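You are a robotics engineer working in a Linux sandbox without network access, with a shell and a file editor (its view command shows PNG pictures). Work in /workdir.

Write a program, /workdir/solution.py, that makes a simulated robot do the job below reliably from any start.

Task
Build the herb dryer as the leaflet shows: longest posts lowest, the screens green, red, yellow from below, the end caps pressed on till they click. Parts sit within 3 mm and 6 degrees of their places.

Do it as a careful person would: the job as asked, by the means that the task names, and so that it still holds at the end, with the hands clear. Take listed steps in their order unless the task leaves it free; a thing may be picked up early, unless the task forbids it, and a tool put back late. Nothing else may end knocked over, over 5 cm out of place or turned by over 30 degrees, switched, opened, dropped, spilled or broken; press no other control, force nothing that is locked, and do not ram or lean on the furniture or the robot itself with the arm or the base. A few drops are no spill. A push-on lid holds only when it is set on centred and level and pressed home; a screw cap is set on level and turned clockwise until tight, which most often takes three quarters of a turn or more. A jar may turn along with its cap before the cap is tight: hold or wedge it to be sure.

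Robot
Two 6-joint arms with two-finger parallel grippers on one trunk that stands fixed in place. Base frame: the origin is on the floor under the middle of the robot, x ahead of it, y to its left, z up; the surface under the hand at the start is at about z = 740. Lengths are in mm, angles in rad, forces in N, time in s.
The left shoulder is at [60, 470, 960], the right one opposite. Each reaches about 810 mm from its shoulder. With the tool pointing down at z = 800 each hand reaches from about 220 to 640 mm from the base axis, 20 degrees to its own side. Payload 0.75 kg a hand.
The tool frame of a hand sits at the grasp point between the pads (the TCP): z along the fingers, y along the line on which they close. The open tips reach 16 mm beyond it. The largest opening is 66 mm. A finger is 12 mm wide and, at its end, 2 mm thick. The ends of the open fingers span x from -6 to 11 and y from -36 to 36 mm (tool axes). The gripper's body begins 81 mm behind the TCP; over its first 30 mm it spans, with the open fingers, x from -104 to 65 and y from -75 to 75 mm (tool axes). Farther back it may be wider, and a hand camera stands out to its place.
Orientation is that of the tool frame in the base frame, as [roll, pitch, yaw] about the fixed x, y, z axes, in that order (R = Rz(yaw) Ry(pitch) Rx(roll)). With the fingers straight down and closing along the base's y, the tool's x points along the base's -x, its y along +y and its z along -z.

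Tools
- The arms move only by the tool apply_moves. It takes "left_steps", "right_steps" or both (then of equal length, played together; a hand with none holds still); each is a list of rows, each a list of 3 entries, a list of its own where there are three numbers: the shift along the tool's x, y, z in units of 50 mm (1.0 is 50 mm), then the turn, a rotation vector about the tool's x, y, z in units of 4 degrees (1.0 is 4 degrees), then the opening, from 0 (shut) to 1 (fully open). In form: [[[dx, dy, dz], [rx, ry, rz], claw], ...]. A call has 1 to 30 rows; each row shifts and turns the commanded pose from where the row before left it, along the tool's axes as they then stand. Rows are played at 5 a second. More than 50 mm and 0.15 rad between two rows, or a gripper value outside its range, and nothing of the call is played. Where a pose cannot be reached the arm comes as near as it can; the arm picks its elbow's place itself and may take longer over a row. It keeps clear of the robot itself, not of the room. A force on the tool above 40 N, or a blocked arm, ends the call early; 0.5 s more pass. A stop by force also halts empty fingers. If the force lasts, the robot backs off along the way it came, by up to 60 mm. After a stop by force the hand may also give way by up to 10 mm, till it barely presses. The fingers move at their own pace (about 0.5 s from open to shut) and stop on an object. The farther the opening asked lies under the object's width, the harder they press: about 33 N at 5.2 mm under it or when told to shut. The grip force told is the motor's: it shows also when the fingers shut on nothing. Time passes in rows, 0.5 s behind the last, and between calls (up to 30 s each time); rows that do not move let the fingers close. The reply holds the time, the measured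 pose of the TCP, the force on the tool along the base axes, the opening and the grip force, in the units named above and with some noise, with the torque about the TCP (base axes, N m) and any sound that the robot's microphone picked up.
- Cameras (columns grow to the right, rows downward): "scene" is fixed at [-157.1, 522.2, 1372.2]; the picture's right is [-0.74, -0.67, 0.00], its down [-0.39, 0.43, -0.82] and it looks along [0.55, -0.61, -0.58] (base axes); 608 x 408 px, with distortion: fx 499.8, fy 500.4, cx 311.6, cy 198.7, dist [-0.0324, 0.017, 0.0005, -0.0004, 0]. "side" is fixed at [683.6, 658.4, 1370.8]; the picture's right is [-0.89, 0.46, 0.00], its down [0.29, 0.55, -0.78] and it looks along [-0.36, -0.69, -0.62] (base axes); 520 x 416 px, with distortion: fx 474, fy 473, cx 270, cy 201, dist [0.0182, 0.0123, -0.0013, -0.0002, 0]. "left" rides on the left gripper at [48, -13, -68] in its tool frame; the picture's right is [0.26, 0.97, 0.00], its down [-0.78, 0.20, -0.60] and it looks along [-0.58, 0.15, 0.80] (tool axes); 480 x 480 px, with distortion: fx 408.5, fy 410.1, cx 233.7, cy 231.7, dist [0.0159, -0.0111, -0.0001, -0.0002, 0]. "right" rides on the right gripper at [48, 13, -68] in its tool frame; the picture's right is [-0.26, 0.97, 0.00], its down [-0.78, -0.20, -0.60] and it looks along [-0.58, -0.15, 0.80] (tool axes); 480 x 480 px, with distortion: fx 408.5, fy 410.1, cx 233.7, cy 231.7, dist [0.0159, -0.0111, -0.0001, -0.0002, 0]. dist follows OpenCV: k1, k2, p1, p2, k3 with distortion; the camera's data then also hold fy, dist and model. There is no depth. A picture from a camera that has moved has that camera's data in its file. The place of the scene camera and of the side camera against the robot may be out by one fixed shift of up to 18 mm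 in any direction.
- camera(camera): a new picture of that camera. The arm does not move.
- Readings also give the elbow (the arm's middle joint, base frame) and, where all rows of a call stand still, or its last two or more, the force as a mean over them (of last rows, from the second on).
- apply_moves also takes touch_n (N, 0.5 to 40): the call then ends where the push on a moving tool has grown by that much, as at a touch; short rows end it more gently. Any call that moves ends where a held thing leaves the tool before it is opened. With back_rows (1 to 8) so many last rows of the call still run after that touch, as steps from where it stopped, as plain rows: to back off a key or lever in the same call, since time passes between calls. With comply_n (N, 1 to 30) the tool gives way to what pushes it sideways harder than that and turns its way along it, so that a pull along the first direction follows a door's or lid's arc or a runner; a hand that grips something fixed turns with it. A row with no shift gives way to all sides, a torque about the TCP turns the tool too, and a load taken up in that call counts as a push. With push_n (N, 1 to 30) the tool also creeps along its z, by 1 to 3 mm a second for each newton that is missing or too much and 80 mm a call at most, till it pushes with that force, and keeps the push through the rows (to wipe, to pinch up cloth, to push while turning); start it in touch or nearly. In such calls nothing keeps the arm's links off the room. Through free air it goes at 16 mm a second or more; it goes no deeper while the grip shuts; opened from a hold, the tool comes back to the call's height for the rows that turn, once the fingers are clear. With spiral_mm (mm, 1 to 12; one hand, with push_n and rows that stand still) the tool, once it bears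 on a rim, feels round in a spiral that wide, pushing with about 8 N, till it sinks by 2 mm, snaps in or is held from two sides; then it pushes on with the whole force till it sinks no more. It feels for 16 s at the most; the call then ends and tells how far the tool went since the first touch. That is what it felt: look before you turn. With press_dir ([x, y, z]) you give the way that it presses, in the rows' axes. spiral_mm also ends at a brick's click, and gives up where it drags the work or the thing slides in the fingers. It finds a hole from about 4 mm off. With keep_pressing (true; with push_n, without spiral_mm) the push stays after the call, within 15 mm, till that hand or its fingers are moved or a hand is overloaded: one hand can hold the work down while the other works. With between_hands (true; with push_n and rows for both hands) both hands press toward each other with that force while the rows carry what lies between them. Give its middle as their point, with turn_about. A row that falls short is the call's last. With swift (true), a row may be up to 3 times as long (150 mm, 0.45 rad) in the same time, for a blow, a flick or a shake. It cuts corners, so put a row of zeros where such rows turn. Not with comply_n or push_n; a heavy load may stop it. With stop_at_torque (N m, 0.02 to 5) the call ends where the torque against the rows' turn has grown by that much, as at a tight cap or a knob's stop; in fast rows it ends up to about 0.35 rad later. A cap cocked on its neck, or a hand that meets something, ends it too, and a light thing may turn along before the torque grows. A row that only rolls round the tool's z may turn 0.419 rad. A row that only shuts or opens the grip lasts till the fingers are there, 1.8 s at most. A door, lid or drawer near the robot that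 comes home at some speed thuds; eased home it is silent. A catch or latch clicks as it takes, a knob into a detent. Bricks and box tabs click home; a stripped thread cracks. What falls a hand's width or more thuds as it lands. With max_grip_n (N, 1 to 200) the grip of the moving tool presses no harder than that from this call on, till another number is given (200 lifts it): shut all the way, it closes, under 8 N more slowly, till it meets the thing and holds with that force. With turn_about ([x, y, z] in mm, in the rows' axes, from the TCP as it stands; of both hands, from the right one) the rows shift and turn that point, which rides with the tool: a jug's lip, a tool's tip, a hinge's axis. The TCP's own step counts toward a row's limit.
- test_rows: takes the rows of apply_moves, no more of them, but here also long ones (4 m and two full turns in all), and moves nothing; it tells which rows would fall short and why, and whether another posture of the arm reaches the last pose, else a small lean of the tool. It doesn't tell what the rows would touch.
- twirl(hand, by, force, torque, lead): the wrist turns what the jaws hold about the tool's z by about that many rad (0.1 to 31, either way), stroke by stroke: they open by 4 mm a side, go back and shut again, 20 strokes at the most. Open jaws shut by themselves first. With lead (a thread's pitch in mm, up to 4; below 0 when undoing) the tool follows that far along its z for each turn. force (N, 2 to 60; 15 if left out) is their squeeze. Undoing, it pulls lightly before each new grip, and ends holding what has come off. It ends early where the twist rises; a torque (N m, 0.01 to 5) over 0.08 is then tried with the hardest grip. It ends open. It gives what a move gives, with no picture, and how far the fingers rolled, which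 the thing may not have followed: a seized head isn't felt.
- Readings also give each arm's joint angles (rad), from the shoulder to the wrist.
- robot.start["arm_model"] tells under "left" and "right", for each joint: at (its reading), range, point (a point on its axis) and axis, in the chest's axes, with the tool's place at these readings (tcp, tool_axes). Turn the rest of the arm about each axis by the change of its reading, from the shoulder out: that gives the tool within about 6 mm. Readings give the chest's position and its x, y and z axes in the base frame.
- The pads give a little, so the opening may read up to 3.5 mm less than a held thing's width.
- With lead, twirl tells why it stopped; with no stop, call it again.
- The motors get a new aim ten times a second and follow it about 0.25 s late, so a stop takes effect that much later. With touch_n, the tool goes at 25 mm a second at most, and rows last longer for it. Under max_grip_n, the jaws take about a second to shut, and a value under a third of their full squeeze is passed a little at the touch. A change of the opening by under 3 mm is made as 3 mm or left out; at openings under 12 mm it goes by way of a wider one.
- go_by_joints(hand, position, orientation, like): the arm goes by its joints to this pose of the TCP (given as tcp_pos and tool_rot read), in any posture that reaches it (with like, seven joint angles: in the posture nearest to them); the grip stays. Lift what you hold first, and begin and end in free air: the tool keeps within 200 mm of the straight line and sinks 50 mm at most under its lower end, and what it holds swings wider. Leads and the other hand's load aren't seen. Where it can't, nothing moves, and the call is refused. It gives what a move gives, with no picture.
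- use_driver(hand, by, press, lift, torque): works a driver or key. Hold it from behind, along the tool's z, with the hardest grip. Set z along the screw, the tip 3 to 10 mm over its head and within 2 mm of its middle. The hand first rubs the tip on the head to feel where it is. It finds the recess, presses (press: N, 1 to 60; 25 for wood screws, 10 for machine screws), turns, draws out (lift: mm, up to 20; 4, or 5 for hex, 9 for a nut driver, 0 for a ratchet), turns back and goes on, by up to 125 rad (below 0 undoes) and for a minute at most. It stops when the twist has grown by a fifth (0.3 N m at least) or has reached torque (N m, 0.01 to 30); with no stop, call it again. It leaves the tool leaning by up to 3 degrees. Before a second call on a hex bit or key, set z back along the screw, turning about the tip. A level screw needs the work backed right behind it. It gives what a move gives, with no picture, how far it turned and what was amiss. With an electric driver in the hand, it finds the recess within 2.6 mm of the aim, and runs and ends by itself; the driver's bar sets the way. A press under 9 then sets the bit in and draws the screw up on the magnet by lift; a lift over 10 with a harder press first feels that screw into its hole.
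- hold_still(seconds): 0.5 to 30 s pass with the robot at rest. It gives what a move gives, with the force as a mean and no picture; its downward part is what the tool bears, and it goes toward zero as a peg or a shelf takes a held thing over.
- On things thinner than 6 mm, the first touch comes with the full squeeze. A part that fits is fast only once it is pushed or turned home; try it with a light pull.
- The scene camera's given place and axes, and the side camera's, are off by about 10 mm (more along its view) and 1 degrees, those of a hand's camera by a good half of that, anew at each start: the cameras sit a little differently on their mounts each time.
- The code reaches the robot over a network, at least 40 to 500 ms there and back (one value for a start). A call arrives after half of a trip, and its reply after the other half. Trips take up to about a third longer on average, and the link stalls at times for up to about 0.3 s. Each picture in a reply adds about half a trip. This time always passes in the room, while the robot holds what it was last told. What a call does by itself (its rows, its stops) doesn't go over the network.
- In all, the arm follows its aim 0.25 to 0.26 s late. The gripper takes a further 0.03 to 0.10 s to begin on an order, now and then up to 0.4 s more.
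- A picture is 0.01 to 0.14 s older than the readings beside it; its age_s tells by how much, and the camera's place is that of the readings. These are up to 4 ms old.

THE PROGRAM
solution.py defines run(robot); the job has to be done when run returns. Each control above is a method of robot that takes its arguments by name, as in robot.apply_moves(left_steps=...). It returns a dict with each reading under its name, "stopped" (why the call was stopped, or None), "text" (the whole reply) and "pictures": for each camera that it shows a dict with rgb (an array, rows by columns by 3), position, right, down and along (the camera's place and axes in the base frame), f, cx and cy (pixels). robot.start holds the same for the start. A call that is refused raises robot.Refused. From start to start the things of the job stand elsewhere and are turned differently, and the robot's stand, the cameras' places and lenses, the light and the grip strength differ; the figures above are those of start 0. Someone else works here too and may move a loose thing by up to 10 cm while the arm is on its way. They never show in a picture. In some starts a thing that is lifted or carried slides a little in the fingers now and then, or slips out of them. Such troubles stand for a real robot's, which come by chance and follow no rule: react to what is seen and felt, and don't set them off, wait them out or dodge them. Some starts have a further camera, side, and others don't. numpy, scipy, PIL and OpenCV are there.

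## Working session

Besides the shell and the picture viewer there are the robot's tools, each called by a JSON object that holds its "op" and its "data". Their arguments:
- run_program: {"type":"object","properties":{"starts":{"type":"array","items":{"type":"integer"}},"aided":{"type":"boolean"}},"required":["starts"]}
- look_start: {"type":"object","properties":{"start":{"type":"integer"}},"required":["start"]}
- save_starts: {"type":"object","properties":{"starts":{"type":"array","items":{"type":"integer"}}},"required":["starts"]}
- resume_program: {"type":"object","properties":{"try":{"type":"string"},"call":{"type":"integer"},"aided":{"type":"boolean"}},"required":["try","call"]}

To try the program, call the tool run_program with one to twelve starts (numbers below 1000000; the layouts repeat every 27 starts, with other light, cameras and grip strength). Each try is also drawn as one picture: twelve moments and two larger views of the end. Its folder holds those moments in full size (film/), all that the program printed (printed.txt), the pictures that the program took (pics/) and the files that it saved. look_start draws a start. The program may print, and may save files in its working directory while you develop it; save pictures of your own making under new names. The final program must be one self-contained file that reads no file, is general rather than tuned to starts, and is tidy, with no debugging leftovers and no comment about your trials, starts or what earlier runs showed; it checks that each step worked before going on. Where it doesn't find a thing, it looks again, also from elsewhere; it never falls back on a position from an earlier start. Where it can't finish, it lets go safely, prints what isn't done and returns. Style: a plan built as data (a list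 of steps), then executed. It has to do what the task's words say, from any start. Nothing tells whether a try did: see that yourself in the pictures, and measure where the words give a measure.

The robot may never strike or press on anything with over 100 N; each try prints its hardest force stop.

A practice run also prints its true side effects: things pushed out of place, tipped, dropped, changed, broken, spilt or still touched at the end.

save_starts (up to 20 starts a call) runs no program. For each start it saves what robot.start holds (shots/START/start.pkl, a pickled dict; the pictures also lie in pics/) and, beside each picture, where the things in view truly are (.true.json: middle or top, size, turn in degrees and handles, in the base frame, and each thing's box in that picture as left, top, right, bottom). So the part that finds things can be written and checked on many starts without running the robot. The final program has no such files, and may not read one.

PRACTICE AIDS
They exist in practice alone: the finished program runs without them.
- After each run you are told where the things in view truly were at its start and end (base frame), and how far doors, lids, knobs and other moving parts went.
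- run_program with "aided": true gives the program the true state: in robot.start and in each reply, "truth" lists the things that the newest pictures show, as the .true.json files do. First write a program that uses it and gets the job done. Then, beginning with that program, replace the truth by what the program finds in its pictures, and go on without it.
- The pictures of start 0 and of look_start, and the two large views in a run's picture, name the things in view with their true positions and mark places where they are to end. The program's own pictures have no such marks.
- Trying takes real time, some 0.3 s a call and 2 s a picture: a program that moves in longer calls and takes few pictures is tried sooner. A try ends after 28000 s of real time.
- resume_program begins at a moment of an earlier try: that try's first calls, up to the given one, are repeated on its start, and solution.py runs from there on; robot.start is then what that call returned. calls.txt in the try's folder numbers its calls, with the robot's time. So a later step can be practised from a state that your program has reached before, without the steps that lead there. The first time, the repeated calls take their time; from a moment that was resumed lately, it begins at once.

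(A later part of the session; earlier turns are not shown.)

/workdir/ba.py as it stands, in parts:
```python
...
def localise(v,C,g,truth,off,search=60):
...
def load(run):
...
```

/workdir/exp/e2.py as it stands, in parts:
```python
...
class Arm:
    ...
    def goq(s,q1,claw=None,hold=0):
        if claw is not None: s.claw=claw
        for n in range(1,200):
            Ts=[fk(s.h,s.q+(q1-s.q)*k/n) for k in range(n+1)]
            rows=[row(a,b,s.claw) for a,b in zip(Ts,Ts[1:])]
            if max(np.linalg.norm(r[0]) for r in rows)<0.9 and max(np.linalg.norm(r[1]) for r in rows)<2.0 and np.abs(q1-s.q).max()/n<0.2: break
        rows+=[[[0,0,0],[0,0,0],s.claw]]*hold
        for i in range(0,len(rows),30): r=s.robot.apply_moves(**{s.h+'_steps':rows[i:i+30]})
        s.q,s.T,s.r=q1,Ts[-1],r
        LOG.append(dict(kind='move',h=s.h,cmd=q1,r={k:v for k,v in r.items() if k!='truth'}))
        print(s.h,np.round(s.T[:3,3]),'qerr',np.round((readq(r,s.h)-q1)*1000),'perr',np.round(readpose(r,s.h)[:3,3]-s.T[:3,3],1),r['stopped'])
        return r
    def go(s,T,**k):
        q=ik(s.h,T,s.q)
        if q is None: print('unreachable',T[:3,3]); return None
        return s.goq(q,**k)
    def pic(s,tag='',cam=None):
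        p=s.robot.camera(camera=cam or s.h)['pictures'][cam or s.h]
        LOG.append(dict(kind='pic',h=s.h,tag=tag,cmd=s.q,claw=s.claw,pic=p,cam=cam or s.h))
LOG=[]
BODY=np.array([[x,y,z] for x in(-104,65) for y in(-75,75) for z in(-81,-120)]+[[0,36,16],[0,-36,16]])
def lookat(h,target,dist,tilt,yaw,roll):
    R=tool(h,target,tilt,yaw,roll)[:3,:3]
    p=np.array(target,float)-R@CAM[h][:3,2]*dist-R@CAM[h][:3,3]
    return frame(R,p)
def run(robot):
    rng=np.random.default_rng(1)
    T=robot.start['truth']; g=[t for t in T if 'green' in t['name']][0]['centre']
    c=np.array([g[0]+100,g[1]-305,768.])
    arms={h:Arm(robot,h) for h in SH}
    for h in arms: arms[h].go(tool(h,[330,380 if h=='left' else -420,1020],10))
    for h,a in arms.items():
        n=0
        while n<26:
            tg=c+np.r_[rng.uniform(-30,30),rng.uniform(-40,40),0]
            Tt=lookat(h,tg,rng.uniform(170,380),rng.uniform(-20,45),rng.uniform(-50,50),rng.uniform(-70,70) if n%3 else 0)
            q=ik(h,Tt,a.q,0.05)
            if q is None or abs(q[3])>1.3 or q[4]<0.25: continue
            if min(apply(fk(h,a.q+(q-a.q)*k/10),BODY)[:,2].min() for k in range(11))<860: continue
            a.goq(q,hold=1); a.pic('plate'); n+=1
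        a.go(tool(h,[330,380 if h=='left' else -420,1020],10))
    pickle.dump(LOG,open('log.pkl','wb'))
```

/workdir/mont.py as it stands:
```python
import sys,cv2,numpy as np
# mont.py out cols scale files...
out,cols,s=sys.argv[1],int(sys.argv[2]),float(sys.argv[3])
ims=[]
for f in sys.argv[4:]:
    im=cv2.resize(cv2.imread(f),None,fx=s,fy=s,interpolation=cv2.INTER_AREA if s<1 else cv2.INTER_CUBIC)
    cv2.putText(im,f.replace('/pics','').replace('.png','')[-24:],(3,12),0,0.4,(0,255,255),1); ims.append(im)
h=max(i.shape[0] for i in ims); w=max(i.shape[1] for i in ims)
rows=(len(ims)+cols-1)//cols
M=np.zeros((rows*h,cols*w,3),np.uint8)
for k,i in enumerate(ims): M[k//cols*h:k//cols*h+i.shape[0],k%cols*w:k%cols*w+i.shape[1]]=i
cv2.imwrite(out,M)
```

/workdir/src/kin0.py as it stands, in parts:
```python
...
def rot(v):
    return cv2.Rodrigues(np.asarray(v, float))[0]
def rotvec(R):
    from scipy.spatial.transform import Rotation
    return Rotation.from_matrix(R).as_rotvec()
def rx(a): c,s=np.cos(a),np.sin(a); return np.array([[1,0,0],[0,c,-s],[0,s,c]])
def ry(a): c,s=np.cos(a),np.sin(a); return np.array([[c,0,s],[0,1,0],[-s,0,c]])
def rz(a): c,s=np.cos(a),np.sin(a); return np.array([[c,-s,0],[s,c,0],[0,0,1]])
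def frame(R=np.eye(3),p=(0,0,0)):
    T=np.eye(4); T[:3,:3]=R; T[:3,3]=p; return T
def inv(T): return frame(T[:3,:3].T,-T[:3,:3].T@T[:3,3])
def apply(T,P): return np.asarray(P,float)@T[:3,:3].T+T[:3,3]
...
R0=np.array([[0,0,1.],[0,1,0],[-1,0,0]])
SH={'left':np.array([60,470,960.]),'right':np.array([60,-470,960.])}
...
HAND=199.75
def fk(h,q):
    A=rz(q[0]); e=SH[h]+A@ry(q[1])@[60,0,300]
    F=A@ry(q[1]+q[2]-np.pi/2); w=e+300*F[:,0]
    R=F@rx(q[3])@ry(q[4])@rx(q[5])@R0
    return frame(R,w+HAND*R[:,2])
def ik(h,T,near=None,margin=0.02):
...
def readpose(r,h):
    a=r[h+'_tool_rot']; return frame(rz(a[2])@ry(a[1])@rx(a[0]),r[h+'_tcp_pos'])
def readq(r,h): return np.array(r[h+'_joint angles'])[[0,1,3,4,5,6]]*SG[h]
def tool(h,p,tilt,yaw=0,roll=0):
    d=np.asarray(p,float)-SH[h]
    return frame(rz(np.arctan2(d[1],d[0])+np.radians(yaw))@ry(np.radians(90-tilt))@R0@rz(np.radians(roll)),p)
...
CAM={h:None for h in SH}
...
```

```bash
cd /workdir; cat > ba3.py <<'E'
from ba import *
G=pickle.load(open('G.pkl','rb')); G.update(pcx=460,pcy=-40,pa=64.75,pb=89.75,ph=18.8,sa=46,sb=70,sr=3.7,sh=9,sc=1.2,gr=3.6,gh=5,gc=.8,cx=330,cy0=-118,cy1=-66,cy2=-14,sl=65)
out={}
for run in sys.argv[2:]:
    D,truth,off=load(run); R=[]
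    for d in D:
        C,o=localise(d['v'],d['v'].read,G,truth,off); C,o=localise(d['v'],C,G,truth,off,0)
        R.append(dict(h=d['h'],r=d['r'],cmd=d['cmd'],prev=d['prev'],read=d['v'].read,C=C,H=o['H'],good=o['good'].mean()))
    out[run]=R; print(run,np.round([r['good'] for r in R],1).tolist())
pickle.dump(out,open(sys.argv[1],'wb'))
E
export OMP_NUM_THREADS=1 OPENBLAS_NUM_THREADS=1; python3 ba3.py p1.pkl 004_start0 004_start6 & python3 ba3.py p2.pkl 004_start7 004_start23; wait
cat > fit1.py <<'E'
import sys,pickle; sys.path.insert(0,'src')
from kin0 import *
from scipy.optimize import least_squares
np.set_printoptions(suppress=True,linewidth=200,precision=2)
A={**pickle.load(open('p1.pkl','rb')),**pickle.load(open('p2.pkl','rb'))}
def diff(A,B): D=inv(A)@B; return np.r_[np.degrees(rotvec(D[:3,:3])),D[:3,3]]
def gravity(h,q):
    A=rz(q[0]); e=A@ry(q[1])@[60,0,300]; F=A@ry(q[1]+q[2]-np.pi/2); w=e+300*F[:,0]; W=F@rx(q[3]); R=W@ry(q[4])@rx(q[5])@R0
    hand=w+R@[-5,0,90]; ms=[(0.8,e*0.7),(0.75,(e+w)/2),(0.75,hand)]
    t=lambda ax,o,ms:sum(m*9.81e-3*ax@np.cross(p-o,[0,0,-1]) for m,p in ms)
    return np.array([0,t(A[:,1],0,ms),t(A[:,1],e,ms[1:]),t(F[:,0],w,ms[2:]),t(W[:,1],w,ms[2:]),t(R[:,2],w,ms[2:])])
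if __name__=='__main__':
  for run,R in A.items():
    for h in SH:
        D=[r for r in R if r['h']==h and r['good']>.72]
        M0=[inv(readpose(r['r'],h))@r['read'] for r in D]; M=frame(CAM[h][:3,:3]@rot(np.median([rotvec(CAM[h][:3,:3].T@m[:3,:3]) for m in M0],0)),np.median([m[:3,3] for m in M0],0))
        for r in D: r['q']=ik(h,r['read']@inv(M),readq(r['r'],h),0); r['g']=gravity(h,r['q'])
        print(run,h,len(D),'mount',M[:3,3],'raw',np.mean([diff(r['read'],r['C']) for r in D],0),np.std([diff(r['read'],r['C']) for r in D],0))
        W=np.array([3,3,3,1,1,1])
        for mode in range(4):
            def f(x):
                return np.r_[np.concatenate([W*diff(fk(h,r['q']+np.radians(x[:6]+(mode>0)*x[12:18]*r['g']+(mode>1)*x[18:24]*np.tanh(r['g']/.03)+(mode>2)*x[24:30]*np.sign(r['cmd']-r['prev'])))@M@frame(rot(np.radians(x[6:9])),x[9:12]),r['C']) for r in D]),x*np.r_[[.1]*6,[.5]*3,[.05]*3,[.05]*18]]
            s=least_squares(f,np.zeros(30),loss='soft_l1'); print('   ',mode,(s.fun[:6*len(D)].reshape(-1,6)/W).std(0),'|',*[s.x[i:i+6] for i in range(0,12+6*mode,6)])
E
python3 fit1.py
```

```text
004_start0 [0.9, 0.9, 0.9, 0.9, 0.9, 1.0, 0.9, 0.9, 0.9, 1.0, 0.9, 0.9, 0.9, 0.9, 0.9, 0.9, 0.9, 1.0, 0.9, 0.9, 0.9, 0.9, 0.9, 0.9, 0.9, 0.9, 0.9, 1.0, 0.9, 0.9, 0.9, 0.9, 1.0, 1.0, 1.0, 0.9, 0.9, 0.9, 0.9, 0.9, 0.9, 0.9, 0.9, 0.9, 0.9, 0.9, 0.9, 0.9, 1.0, 0.9, 0.9, 0.9]
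004_start6 [0.9, 0.8, 0.9, 0.9, 0.9, 0.9, 0.9, 0.8, 0.8, 0.9, 0.9, 0.9, 0.9, 0.9, 0.9, 0.9, 0.9, 0.9, 0.8, 0.9, 0.9, 0.9, 0.9, 0.8, 0.9, 0.9, 0.9, 0.8, 0.8, 0.8, 0.9, 0.9, 0.8, 0.9, 0.9, 0.8, 0.9, 0.9, 0.9, 0.8, 0.9, 0.9, 0.8, 0.9, 0.8, 0.9, 0.8, 0.8, 0.9, 0.9, 0.9, 0.9]
004_start7 [0.9, 0.9, 0.9, 0.9, 0.9, 0.8, 0.9, 0.9, 0.8, 0.9, 0.9, 0.9, 0.9, 0.9, 0.9, 0.8, 0.9, 0.9, 0.8, 0.9, 0.9, 0.9, 0.9, 0.9, 0.9, 0.9, 0.9, 0.9, 0.9, 0.9, 0.9, 0.9, 0.9, 0.9, 0.9, 0.9, 0.8, 0.9, 0.9, 0.9, 0.9, 0.9, 0.9, 0.9, 0.9, 0.9, 0.9, 0.9, 0.9, 0.9, 0.9, 0.9]
004_start23 [0.9, 0.9, 0.9, 0.9, 0.9, 0.9, 0.9, 1.0, 0.9, 0.9, 0.9, 0.9, 0.9, 0.9, 0.9, 0.9, 0.9, 0.9, 0.9, 0.9, 0.9, 0.9, 0.9, 0.9, 0.9, 0.9, 0.9, 0.9, 0.9, 0.8, 0.9, 0.9, 0.9, 0.9, 0.9, 0.9, 0.9, 0.9, 0.8, 0.8, 0.9, 0.9, 0.9, 0.9, 0.9, 0.8, 0.8, 0.9, 0.9, 0.9, 0.9, 0.9]
004_start0 left 26 mount [ 48.82 -13.72 -67.18] raw [  1.23   1.23  -4.2   -0.68   2.42 -10.25] [1.52 1.79 1.23 2.69 4.91 3.66]
    0 [0.14 0.09 0.11 0.69 0.48 0.26] | [ 1.65  0.08 -0.32 -3.32  1.56 -1.61] [-0.01  0.12  0.04 -2.73  0.03 -9.19]
    1 [0.16 0.09 0.09 0.67 0.46 0.25] | [ 1.65  0.24 -0.57 -3.33  1.49 -1.6 ] [ 0.04  0.13  0.05 -2.72  0.13 -9.55] [ 0.   -0.02  0.08 -0.55 -0.07  3.56]
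    2 [0.16 0.09 0.09 0.67 0.45 0.25] | [ 1.65  0.05 -0.12 -3.33  1.49 -1.6 ] [ 0.03  0.14  0.05 -2.71  0.13 -9.53] [ 0.   -0.02  0.08 -0.52 -0.33  0.54] [-0.    0.19 -0.47 -0.    0.04  0.14]
    3 [0.15 0.1  0.1  0.61 0.45 0.25] | [ 1.65  0.05 -0.14 -3.32  1.51 -1.6 ] [ 0.04  0.13  0.05 -2.86  0.15 -9.34] [-0.   -0.02  0.13 -0.44 -0.3   0.57] [ 0.    0.21 -0.55 -0.01  0.01  0.15] [ 0.03  0.01 -0.    0.01 -0.04  0.03]
004_start0 right 26 mount [ 47.38  13.25 -67.86] raw [ -1.01   1.17  -1.17   4.95 -10.52   2.59] [0.64 0.92 0.68 1.06 2.01 2.8 ]
    0 [0.07 0.1  0.09 1.32 0.87 0.76] | [ 0.56 -0.52  0.71 -0.02 -2.12 -1.02] [  0.34  -0.32  -0.31   2.14 -10.34   2.5 ]
    1 [0.1  0.13 0.14 1.14 0.59 0.51] | [ 0.56 -1.31 -0.05 -0.04 -1.98 -1.03] [  0.31  -0.3   -0.3    2.21 -10.85   3.53] [0.   0.09 0.23 1.17 0.42 0.21]
    2 [0.1  0.13 0.14 1.12 0.6  0.51] | [ 0.56 -0.26 -0.04 -0.06 -1.99 -1.03] [  0.31  -0.29  -0.29   2.26 -10.83   3.52] [0.   0.09 0.28 1.2  1.15 0.02] [ 0.   -1.04 -0.15  0.   -0.09  0.05]
    3 [0.1  0.12 0.15 1.09 0.6  0.5 ] | [ 0.56 -0.27  0.02 -0.05 -1.96 -1.04] [  0.3   -0.29  -0.29   2.33 -10.83   3.74] [-0.    0.09  0.2   1.37  1.01 -0.  ] [ 0.   -1.07  0.08 -0.   -0.07  0.11] [ 0.02 -0.01 -0.03  0.   -0.02 -0.04]
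004_start6 left 26 mount [ 47.74 -11.34 -66.99] raw [-0.13  0.17  0.61  1.34 -2.94 -5.02] [0.12 0.11 0.13 0.42 0.5  0.35]
    0 [0.07 0.06 0.06 0.19 0.5  0.3 ] | [ 0.04 -0.02  0.16 -0.18 -0.02  0.47] [-0.22  0.46  0.36  0.84 -2.3  -5.15]
    1 [0.08 0.05 0.05 0.17 0.5  0.28] | [ 0.04  0.06  0.33 -0.19 -0.06  0.47] [-0.17  0.48  0.37  0.86 -2.26 -5.39] [-0.   -0.01 -0.05 -0.43 -0.02 -3.11]
    2 [0.08 0.05 0.05 0.17 0.5  0.28] | [ 0.04  0.01  0.07 -0.19 -0.07  0.47] [-0.17  0.48  0.37  0.86 -2.25 -5.39] [ 0.   -0.01 -0.05 -0.49 -0.06 -0.2 ] [-0.    0.05  0.27  0.01  0.01 -0.12]
    3 [0.08 0.04 0.05 0.17 0.47 0.27] | [ 0.04  0.01  0.08 -0.19 -0.1   0.47] [-0.18  0.47  0.36  0.87 -2.14 -5.53] [-0.   -0.   -0.07 -0.5  -0.14 -0.23] [ 0.    0.03  0.32  0.02  0.02 -0.12] [-0.01 -0.03 -0.05  0.   -0.04 -0.  ]
004_start6 right 26 mount [ 47.08  12.08 -67.82] raw [-1.95 -0.99  2.48  4.89 -2.79 -1.52] [1.15 1.17 0.94 1.08 0.73 2.9 ]
    0 [0.07 0.09 0.13 1.42 1.3  0.56] | [ 0.18 -1.2   1.43  0.74 -2.58  2.42] [-0.46 -0.01  0.11  0.12 -5.38  0.2 ]
    1 [0.11 0.09 0.13 1.11 1.34 0.49] | [ 0.19 -1.2  -0.68  0.73 -2.46  2.46] [-0.6   0.02  0.13  0.07 -5.19  0.7 ] [-0.   -0.01  0.67  1.25 -0.72 -6.51]
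    2 [0.11 0.08 0.14 1.1  1.33 0.49] | [ 0.19 -0.24 -0.11  0.73 -3.53  2.46] [-0.6   0.02  0.13  0.07 -5.18  0.72] [ 0.   -0.01  0.64  1.17 -0.95  0.63] [ 0.   -0.97 -0.45  0.02  1.12 -0.31]
    3 [0.12 0.08 0.14 1.07 1.27 0.47] | [ 0.2  -0.28  0.07  0.72 -3.74  2.46] [-0.57  0.02  0.14  0.07 -5.04  0.39] [-0.    0.02  0.36  1.09 -0.43  0.69] [-0.   -1.11  0.29  0.01  1.2  -0.36] [-0.01 -0.06 -0.1   0.    0.    0.02]
004_start7 left 26 mount [ 46.61 -12.4  -66.88] raw [-0.86 -0.65  2.11  2.45 -6.21  8.88] [0.98 0.87 0.41 1.34 1.77 1.21]
    0 [0.09 0.09 0.06 0.33 0.65 0.44] | [-0.74  0.03  0.54  2.01 -0.81  0.55] [-0.45 -0.19 -0.14  2.32 -3.39  7.35]
    1 [0.11 0.08 0.05 0.34 0.55 0.43] | [-0.73  0.1  -0.49  2.   -0.86  0.55] [-0.43 -0.19 -0.14  2.25 -3.25  7.1 ] [-0.   -0.01  0.32 -0.24 -0.13 -2.62]
    2 [0.12 0.08 0.05 0.33 0.55 0.43] | [-0.73  0.02 -0.1   2.   -0.76  0.54] [-0.42 -0.19 -0.13  2.25 -3.26  7.1 ] [-0.   -0.01  0.32 -0.2  -0.04 -0.35] [-0.    0.08 -0.39 -0.01 -0.12 -0.09]
    3 [0.11 0.08 0.06 0.32 0.55 0.43] | [-0.73  0.03 -0.13  2.   -0.73  0.55] [-0.42 -0.19 -0.13  2.25 -3.26  7.05] [-0.   -0.01  0.36 -0.03 -0.17 -0.32] [ 0.    0.1  -0.5  -0.01 -0.12 -0.06] [-0.   -0.   -0.01  0.02 -0.03 -0.02]
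004_start7 right 26 mount [ 47.81  11.98 -67.96] raw [ 1.75  2.24 -2.32 -9.57  4.38 -3.11] [0.71 1.17 0.83 1.99 3.17 2.5 ]
    0 [0.11 0.15 0.12 1.3  1.   0.68] | [-1.17  0.51 -0.57  1.55  1.79 -4.52] [-0.01  0.27  0.01 -1.67  2.76 -4.27]
    1 [0.14 0.16 0.23 1.01 0.7  0.51] | [-1.15  0.84  1.62  1.57  1.79 -4.48] [-0.04  0.25  0.   -1.9   2.92 -4.43] [ 0.   -0.04 -0.7  -1.04 -0.71  3.09]
    2 [0.14 0.15 0.24 0.98 0.7  0.49] | [-1.15  0.17  0.33  1.57  1.78 -4.48] [-0.04  0.26  0.01 -1.9   2.95 -4.46] [-0.   -0.04 -0.7  -1.54 -0.38 -0.08] [-0.    0.68  1.31  0.05 -0.04  0.23]
    3 [0.15 0.14 0.23 0.91 0.63 0.5 ] | [-1.15  0.17  0.21  1.54  1.81 -4.47] [-0.02  0.28  0.03 -1.97  2.64 -4.44] [-0.   -0.03 -0.54 -1.41 -0.22 -0.01] [-0.    0.66  0.83  0.04 -0.05  0.27] [-0.03  0.06  0.13 -0.01  0.08  0.02]
004_start23 left 26 mount [ 48.74 -13.43 -67.33] raw [ 0.29 -0.49  1.16  6.14  2.09 -0.91] [0.23 0.2  0.1  0.83 0.83 0.58]
    0 [0.07 0.09 0.07 0.51 0.43 0.26] | [ 0.09  0.06 -0.18  0.41  0.22  1.13] [ 0.23  0.01  0.02  3.85  1.6  -0.82]
    1 [0.07 0.07 0.07 0.45 0.35 0.27] | [0.09 0.22 0.58 0.41 0.2  1.14] [ 0.23  0.02  0.03  3.86  1.63 -1.01] [ 0.   -0.01 -0.25 -0.2   0.28  4.26]
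    2 [0.07 0.07 0.08 0.44 0.35 0.27] | [ 0.09  0.04  0.12  0.4  -0.56  1.14] [ 0.24  0.02  0.03  3.86  1.6  -1.  ] [-0.   -0.01 -0.25  0.17  0.29 -0.06] [-0.    0.17  0.46 -0.06  0.77  0.17]
    3 [0.07 0.08 0.08 0.41 0.33 0.28] | [ 0.1   0.06  0.05  0.39 -0.21  1.14] [ 0.24  0.02  0.03  3.82  1.5  -1.  ] [-0.   -0.02 -0.17  0.26  0.17 -0.13] [-0.    0.23  0.22 -0.08  0.46  0.19] [-0.    0.02  0.02 -0.02 -0.04 -0.03]
004_start23 right 26 mount [ 47.7   13.16 -67.87] raw [-0.75  1.85 -2.21 -0.34 -3.43 -5.94] [0.64 0.76 0.54 1.56 1.58 1.85]
    0 [0.08 0.12 0.1  1.08 0.66 0.47] | [ 0.5  -0.01  0.23 -0.85 -1.06 -2.03] [-0.22  0.2   0.04  0.92 -2.55 -6.79]
    1 [0.09 0.13 0.11 0.98 0.54 0.3 ] | [ 0.51 -0.34 -0.21 -0.88 -1.03 -2.03] [-0.22  0.2   0.04  0.97 -2.72 -6.5 ] [-0.    0.04  0.15  0.46 -0.13 -5.8 ]
    2 [0.09 0.13 0.12 0.97 0.54 0.3 ] | [ 0.51 -0.07 -0.04 -0.88 -1.03 -2.03] [-0.23  0.2   0.04  0.97 -2.73 -6.48] [ 0.    0.04  0.15  0.57  0.08 -0.07] [ 0.   -0.27 -0.17 -0.02 -0.03 -0.34]
    3 [0.09 0.13 0.12 0.95 0.53 0.28] | [ 0.51 -0.07 -0.03 -0.88 -1.03 -2.02] [-0.23  0.2   0.04  0.91 -2.71 -6.45] [ 0.    0.04  0.14  0.59  0.1  -0.07] [ 0.   -0.28 -0.13 -0.02 -0.03 -0.41] [ 0.02 -0.02 -0.04  0.01 -0.03  0.02]
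```

```bash
cd /workdir; cat > fit2.py <<'E'
from fit1 import *
def fk2(h,q,x):
    A=rz(q[0]); e=SH[h]+x[:3]+A@ry(q[1])@(np.array([60,0,300])*(1+x[3]/306))+A[:,1]*x[5]
    F=A@ry(q[1]+q[2]-np.pi/2); w=e+(300+x[4])*F[:,0]
    R=F@rx(q[3])@ry(q[4])@rx(q[5])@R0
    return frame(R,w+HAND*R[:,2])
for run,R in A.items():
    for h in SH:
        D=[r for r in R if r['h']==h and r['good']>.72]
        M0=[inv(readpose(r['r'],h))@r['read'] for r in D]; M=frame(CAM[h][:3,:3]@rot(np.median([rotvec(CAM[h][:3,:3].T@m[:3,:3]) for m in M0],0)),np.median([m[:3,3] for m in M0],0))
        for r in D: r['q']=ik(h,r['read']@inv(M),readq(r['r'],h),0); r['g']=gravity(h,r['q'])
        W=np.array([3,3,3,1,1,1]); print(run,h)
        for mode,mask in (('base',np.r_[1,1,1,0,0,0,[0]*6]),('all',np.r_[[1]*6,[0]*6]),('base+g',np.r_[1,1,1,0,0,0,[1]*6])):
            def f(x):
                y=x[12:]*mask
                return np.r_[np.concatenate([W*diff(fk2(h,r['q']+np.radians(x[:6]+y[6:]*r['g']),y)@M@frame(rot(np.radians(x[6:9])),x[9:12]),r['C']) for r in D]),x*np.r_[[.03]*6,[.2]*3,[.02]*3,[.01]*6,[.2]*6]]
            s=least_squares(f,np.zeros(24),loss='soft_l1',f_scale=.5); print('   ',mode,(s.fun[:6*len(D)].reshape(-1,6)/W).std(0),'|',*[s.x[i:i+6] for i in range(0,24 if 'g' in mode else 18,6)])
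E
python3 fit2.py
```

```text
004_start0 left
    base [0.04 0.04 0.05 0.22 0.17 0.21] | [ 0.87 -0.18  0.1  -3.3   1.45 -2.39] [-0.13  0.13  0.08 -4.21 -1.1  -9.58] [7.94 3.5  0.05 0.   0.   0.  ]
    all [0.04 0.04 0.05 0.18 0.16 0.21] | [ 0.78 -0.21  0.09 -3.31  1.49 -2.47] [ -0.14   0.14   0.08  -4.05  -0.85 -10.23] [ 8.39  1.99 -0.75 -0.47 -0.84  1.23]
    base+g [0.04 0.04 0.04 0.22 0.17 0.21] | [ 0.86 -0.23  0.18 -3.31  1.47 -2.39] [-0.12  0.13  0.08 -4.2  -1.08 -9.64] [ 7.99  3.48 -0.14  0.    0.   -0.  ] [-0.    0.   -0.02 -0.05 -0.   -0.55]
004_start0 right
    base [0.05 0.04 0.02 0.28 0.23 0.18] | [ 0.02  0.24 -0.4  -0.06 -1.92 -1.56] [ 0.48 -0.31 -0.29  1.81 -7.46  2.56] [-8.08 -1.19 -0.99  0.    0.    0.  ]
    all [0.05 0.04 0.03 0.28 0.22 0.17] | [ 0.01  0.22 -0.43 -0.06 -1.88 -1.57] [ 0.48 -0.31 -0.29  1.8  -7.23  1.88] [-7.22 -0.58 -1.96 -0.19 -0.69  0.35]
    base+g [0.04 0.04 0.02 0.27 0.23 0.18] | [ 0.02  0.18 -0.14 -0.05 -1.89 -1.56] [ 0.5  -0.32 -0.3   1.79 -7.34  2.37] [-8.16 -1.19 -1.5   0.   -0.   -0.  ] [ 0.    0.01 -0.1  -0.27  0.03 -0.27]
004_start6 left
    base [0.06 0.06 0.05 0.17 0.51 0.27] | [ 0.13 -0.08  0.25 -0.19 -0.05  0.57] [-0.22  0.45  0.34  1.07 -2.42 -5.08] [-0.47 -0.96  0.1   0.    0.    0.  ]
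    all [0.06 0.06 0.05 0.18 0.52 0.25] | [ 0.16 -0.05  0.26 -0.19 -0.08  0.59] [-0.22  0.45  0.34  1.05 -2.32 -5.44] [ 0.08 -1.35  0.52 -0.64 -0.13 -0.32]
    base+g [0.06 0.04 0.04 0.17 0.52 0.26] | [ 0.16 -0.    0.41 -0.2  -0.06  0.59] [-0.17  0.47  0.35  1.14 -2.28 -5.25] [-0.8  -0.96 -0.03  0.    0.   -0.  ] [ 0.   -0.   -0.07 -0.37 -0.03 -0.62]
004_start6 right
    base [0.04 0.04 0.05 0.25 0.81 0.48] | [-0.18 -0.32 -0.09  0.75 -2.09  2.13] [-0.31  0.04  0.09 -0.27 -2.12 -0.25] [-6.94 -0.98 -2.66  0.    0.    0.  ]
    all [0.04 0.04 0.04 0.25 0.78 0.49] | [-0.17 -0.24 -0.12  0.75 -2.14  2.14] [-0.31  0.04  0.09 -0.3  -2.27  0.29] [-7.87 -1.41 -1.26 -0.32  0.75 -0.45]
    base+g [0.05 0.05 0.05 0.26 0.75 0.49] | [-0.21 -0.26  0.99  0.77 -2.05  2.1 ] [-0.33  0.03  0.09 -0.32 -2.23  0.12] [-7.51 -1.12 -1.96  0.   -0.   -0.  ] [-0.    0.01 -0.36  0.13 -0.1  -0.45]
004_start7 left
    base [0.06 0.06 0.04 0.33 0.64 0.41] | [-0.47  0.13  0.53  1.98 -0.94  0.82] [-0.41 -0.21 -0.16  2.95 -3.57  8.05] [-2.86 -1.12  1.5   0.    0.    0.  ]
    all [0.06 0.05 0.04 0.31 0.55 0.45] | [-0.4   0.08  0.57  1.99 -0.94  0.87] [-0.39 -0.22 -0.17  2.7  -2.95  5.73] [ 0.78 -3.82 -0.33 -1.32 -2.16 -1.81]
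    base+g [0.08 0.06 0.03 0.33 0.59 0.4 ] | [-0.48  0.25 -0.18  1.99 -0.98  0.8 ] [-0.4  -0.21 -0.16  2.87 -3.48  7.85] [-2.7  -1.07  1.54  0.   -0.    0.  ] [-0.   -0.01  0.22 -0.11 -0.01 -0.62]
004_start7 right
    base [0.04 0.06 0.04 0.28 0.22 0.2 ] | [-0.56 -0.1   0.31  1.62  1.63 -4.01] [-0.11  0.24  0.08 -1.15  1.36 -4.59] [ 7.3  -0.61 -0.09  0.    0.    0.  ]
    all [0.04 0.05 0.04 0.29 0.2  0.21] | [-0.5  -0.08  0.34  1.63  1.59 -3.96] [-0.12  0.23  0.08 -1.19  1.36 -4.22] [ 6.42 -0.81  0.45  0.15  0.52 -0.87]
    base+g [0.04 0.05 0.03 0.29 0.21 0.21] | [-0.55 -0.09  0.05  1.62  1.6  -4.01] [-0.13  0.24  0.08 -1.15  1.37 -4.63] [ 7.44 -0.47  0.01 -0.   -0.    0.  ] [-0.   -0.01  0.1   0.17 -0.18 -0.13]
004_start23 left
    base [0.04 0.04 0.03 0.23 0.34 0.19] | [-0.17 -0.24  0.31  0.44  0.11  0.91] [ 0.15  0.05  0.03  3.44  0.52 -0.76] [3.54 0.17 0.64 0.   0.   0.  ]
    all [0.04 0.04 0.02 0.23 0.34 0.2 ] | [-0.2  -0.21  0.31  0.43  0.09  0.89] [ 0.14  0.06  0.03  3.51  0.56 -0.92] [ 3.52 -0.44  1.05 -0.46 -0.1   0.61]
    base+g [0.04 0.04 0.03 0.22 0.34 0.19] | [-0.16 -0.04  0.36  0.42  0.08  0.92] [ 0.11  0.05  0.02  3.44  0.33 -0.35] [ 3.31  0.44  1.63 -0.    0.   -0.  ] [ 0.   -0.01 -0.03  0.21  0.02  0.15]
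004_start23 right
    base [0.07 0.08 0.05 0.42 0.45 0.23] | [ 0.16  0.34 -0.38 -0.88 -0.89 -2.4 ] [-0.15  0.19  0.08  0.05 -1.74 -6.35] [-4.47  0.77 -0.4   0.    0.    0.  ]
    all [0.07 0.08 0.04 0.42 0.43 0.23] | [ 0.14  0.32 -0.39 -0.89 -0.87 -2.43] [-0.14  0.19  0.08  0.06 -1.82 -6.2 ] [-4.51  0.59 -0.76  0.37 -0.05  0.32]
    base+g [0.07 0.08 0.05 0.42 0.42 0.22] | [ 0.16  0.26 -0.53 -0.88 -0.88 -2.41] [-0.14  0.19  0.07  0.05 -1.62 -6.57] [-4.36  0.86 -0.83  0.    0.    0.  ] [-0.    0.01  0.05 -0.12 -0.12 -0.51]
```

```bash
cd /workdir; python3 - <<'E'
s=open('exp/e2.py').read()
s=s[:s.index('def run(robot)')].replace("        print(s.h,np.round(s.T[:3,3]),'qerr'","        if r['stopped']: print(s.h,np.round(s.T[:3,3]),'qerr'")
open('exp/base.py','w').write(s)
E
cat > exp/e3.py <<'E'
def run(robot):
    arms={h:Arm(robot,h) for h in SH}; L,R=arms['left'],arms['right']
    for h in arms: arms[h].go(tool(h,[330,380 if h=='left' else -420,1020],10))
    for a,p in ((L,[380,30,900]),(R,[380,-110,900])):
        a.go(tool(a.h,p,5))
        for c in (1,.7,.45,.3,.15,0):
            a.goq(a.q,claw=c,hold=3); a.pic('finger')
        a.go(tool(a.h,[330,380 if a is L else -420,1020],10),claw=1)
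    P=np.array([330,-100,930.])
    R.go(frame(np.diag([-1.,1,-1]),P))
    L.go(lookat('left',P+[0,0,70],330,52,-25,0))
    for ang,c in ((0,1),(-45,1),(-90,1),(-90,.3),(-180,.3),(80,1)):
        R.go(frame(np.diag([-1.,1,-1])@rz(np.radians(ang)),P),claw=c,hold=3); L.pic('grip')
    L.go(tool('left',[330,380,1020],10)); R.go(tool('right',[330,-420,1020],10),claw=1)
    for a,tg,d,t,y,r in ((R,[360,-345,770],230,-15,0,0),(R,[360,-345,770],200,10,50,0),(R,[510,-345,770],220,-5,0,0),(R,[470,-290,778],150,10,0,0),(R,[330,-66,770],130,0,0,0),(R,[330,-66,770],150,30,0,0),(L,[360,265,770],220,-15,0,0),(L,[510,265,770],200,10,-30,0),(L,[312,335,778],130,-20,0,0)):
        T=lookat(a.h,tg,d,t,y,r); up=T.copy(); up[2,3]+=70
        a.go(up); a.go(T,hold=1); a.pic('part'); a.go(up)
    pickle.dump(LOG,open('log.pkl','wb'))
E
cat src/kin0.py exp/base.py exp/e3.py > solution.py; python3 - <<'E'
exec(open('/workdir/solution.py').read())
for h,tg,d,t,y,r in (('right',[360,-345,770],230,-15,0,0),('right',[360,-345,770],200,10,50,0),('right',[510,-345,770],220,-5,0,0),('right',[470,-290,778],150,10,0,0),('right',[330,-66,770],130,0,0,0),('right',[330,-66,770],150,30,0,0),('left',[360,265,770],220,-15,0,0),('left',[510,265,770],200,10,-30,0),('left',[312,335,778],130,-20,0,0),('left',[330,-100,1000],330,52,-25,0)):
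    T=lookat(h,tg,d,t,y,r); print(T[:3,3].round(),apply(T,BODY)[:,2].min().round(),ik(h,T) is not None)
E
```

```text
[ 305. -343.  905.] 890.0 True
[ 319. -417.  851.] 835.0 True
[ 439. -343.  886.] 870.0 True
[ 424. -299.  824.] 808.0 True
[310. -84. 807.] 791.0 True
[ 289. -109.  797.] 783.0 True
[310. 274. 896.] 880.0 True
[448. 321. 851.] 835.0 True
[298. 334. 822.] 807.0 True
[ 291.  142. 1012.] 1002.0 True
```

```bash
cd /workdir; sed -i 's/(R,\[330,-66,770\],130,0,0,0),(R,\[330,-66,770\],150,30,0,0)/(R,[330,-14,770],150,0,0,0),(R,[330,-14,770],200,30,0,0)/' exp/e3.py; cat src/kin0.py exp/base.py exp/e3.py > solution.py; python3 - <<'E'
exec(open('/workdir/solution.py').read())
for h,tg,d,t,y,r in (('right',[330,-14,770],150,0,0,0),('right',[330,-14,770],200,30,0,0)):
    T=lookat(h,tg,d,t,y,r); print(T[:3,3].round(),apply(T,BODY)[:,2].min().round(),ik(h,T) is not None)
E
```

```text
[302. -41. 823.] 807.0 True
[262. -94. 818.] 804.0 True
```

```bash
cd /workdir; sed -i 's/(R,\[330,-14,770\],150,0,0,0),(R,\[330,-14,770\],200,30,0,0)/(R,[330,-14,770],175,0,0,0),(R,[330,-14,770],290,30,0,0)/' exp/e3.py; cat src/kin0.py exp/base.py exp/e3.py > solution.py
```

```text
(no output)
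```

{"op": "run_program", "data": {"starts": [0]}}

```text
start 0: the program ran to its end; ended at 111 s after 83 calls; force stops 0; side effects: none; picture: runs/005_start0/film.png
truly, at the start (base frame, mm): long post middle [540.0, 88.0, 794.0], turned -90.0 degrees; long post middle [460.0, -220.0, 794.0], turned -90.0 degrees; long post middle [380.0, 140.0, 794.0], turned -90.0 degrees; long post middle [460.0, -168.0, 794.0], turned -90.0 degrees; green drying screen middle [360.0, 265.0, 769.0], turned -90.0 degrees; medium post middle [623.0, -251.0, 775.0], turned 136.0 degrees; medium post middle [273.0, 245.0, 787.0], turned 19.0 degrees; medium post middle [300.0, -233.0, 787.0], turned 107.0 degrees; medium post middle [375.0, 75.0, 787.0], turned 112.0 degrees; red drying screen middle [510.0, -345.0, 769.0], turned -90.0 degrees; short post middle [408.0, -191.0, 784.0], turned -51.0 degrees; short post middle [276.0, 169.0, 784.0], turned -69.0 degrees; short post middle [292.0, -116.0, 784.0], turned 159.0 degrees; short post middle [425.0, 114.0, 784.0], turned 81.0 degrees; yellow drying screen middle [510.0, 265.0, 769.0], turned -90.0 degrees; muslin cover middle [360.0, -345.0, 773.0], turned -90.0 degrees
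truly, at the end (base frame, mm): long post middle [540.0, 88.0, 794.0], turned -90.0 degrees; long post middle [460.0, -220.0, 794.0], turned -90.0 degrees; long post middle [380.0, 140.0, 794.0], turned -90.0 degrees; long post middle [460.0, -168.0, 794.0], turned -90.0 degrees; green drying screen middle [360.0, 265.0, 769.0], turned -90.0 degrees; medium post middle [623.0, -251.0, 775.0], turned 136.0 degrees; medium post middle [273.0, 245.0, 787.0], turned 19.0 degrees; medium post middle [300.0, -233.0, 787.0], turned 107.0 degrees; medium post middle [375.0, 75.0, 787.0], turned 112.0 degrees; red drying screen middle [510.0, -345.0, 769.0], turned -90.0 degrees; short post middle [408.0, -191.0, 784.0], turned -51.0 degrees; short post middle [276.0, 169.0, 784.0], turned -69.0 degrees; short post middle [292.0, -116.0, 784.0], turned 159.0 degrees; short post middle [425.0, 114.0, 784.0], turned 81.0 degrees; yellow drying screen middle [510.0, 265.0, 769.0], turned -90.0 degrees; muslin cover middle [360.0, -345.0, 773.0], turned -90.0 degrees
```

```bash
cd /workdir; R=$(ls -d runs/*_start0 | tail -1); F=($(ls $R/pics/*.png | tail -n +5)); echo ${#F[@]}; python3 mont.py v/a.png 3 1.3 ${F[@]:12:6};  python3 mont.py v/b.png 3 1.1 ${F[@]:18:9}; python3 mont.py v/c.png 3 1 ${F[@]:6:6}
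```

```text
27
```

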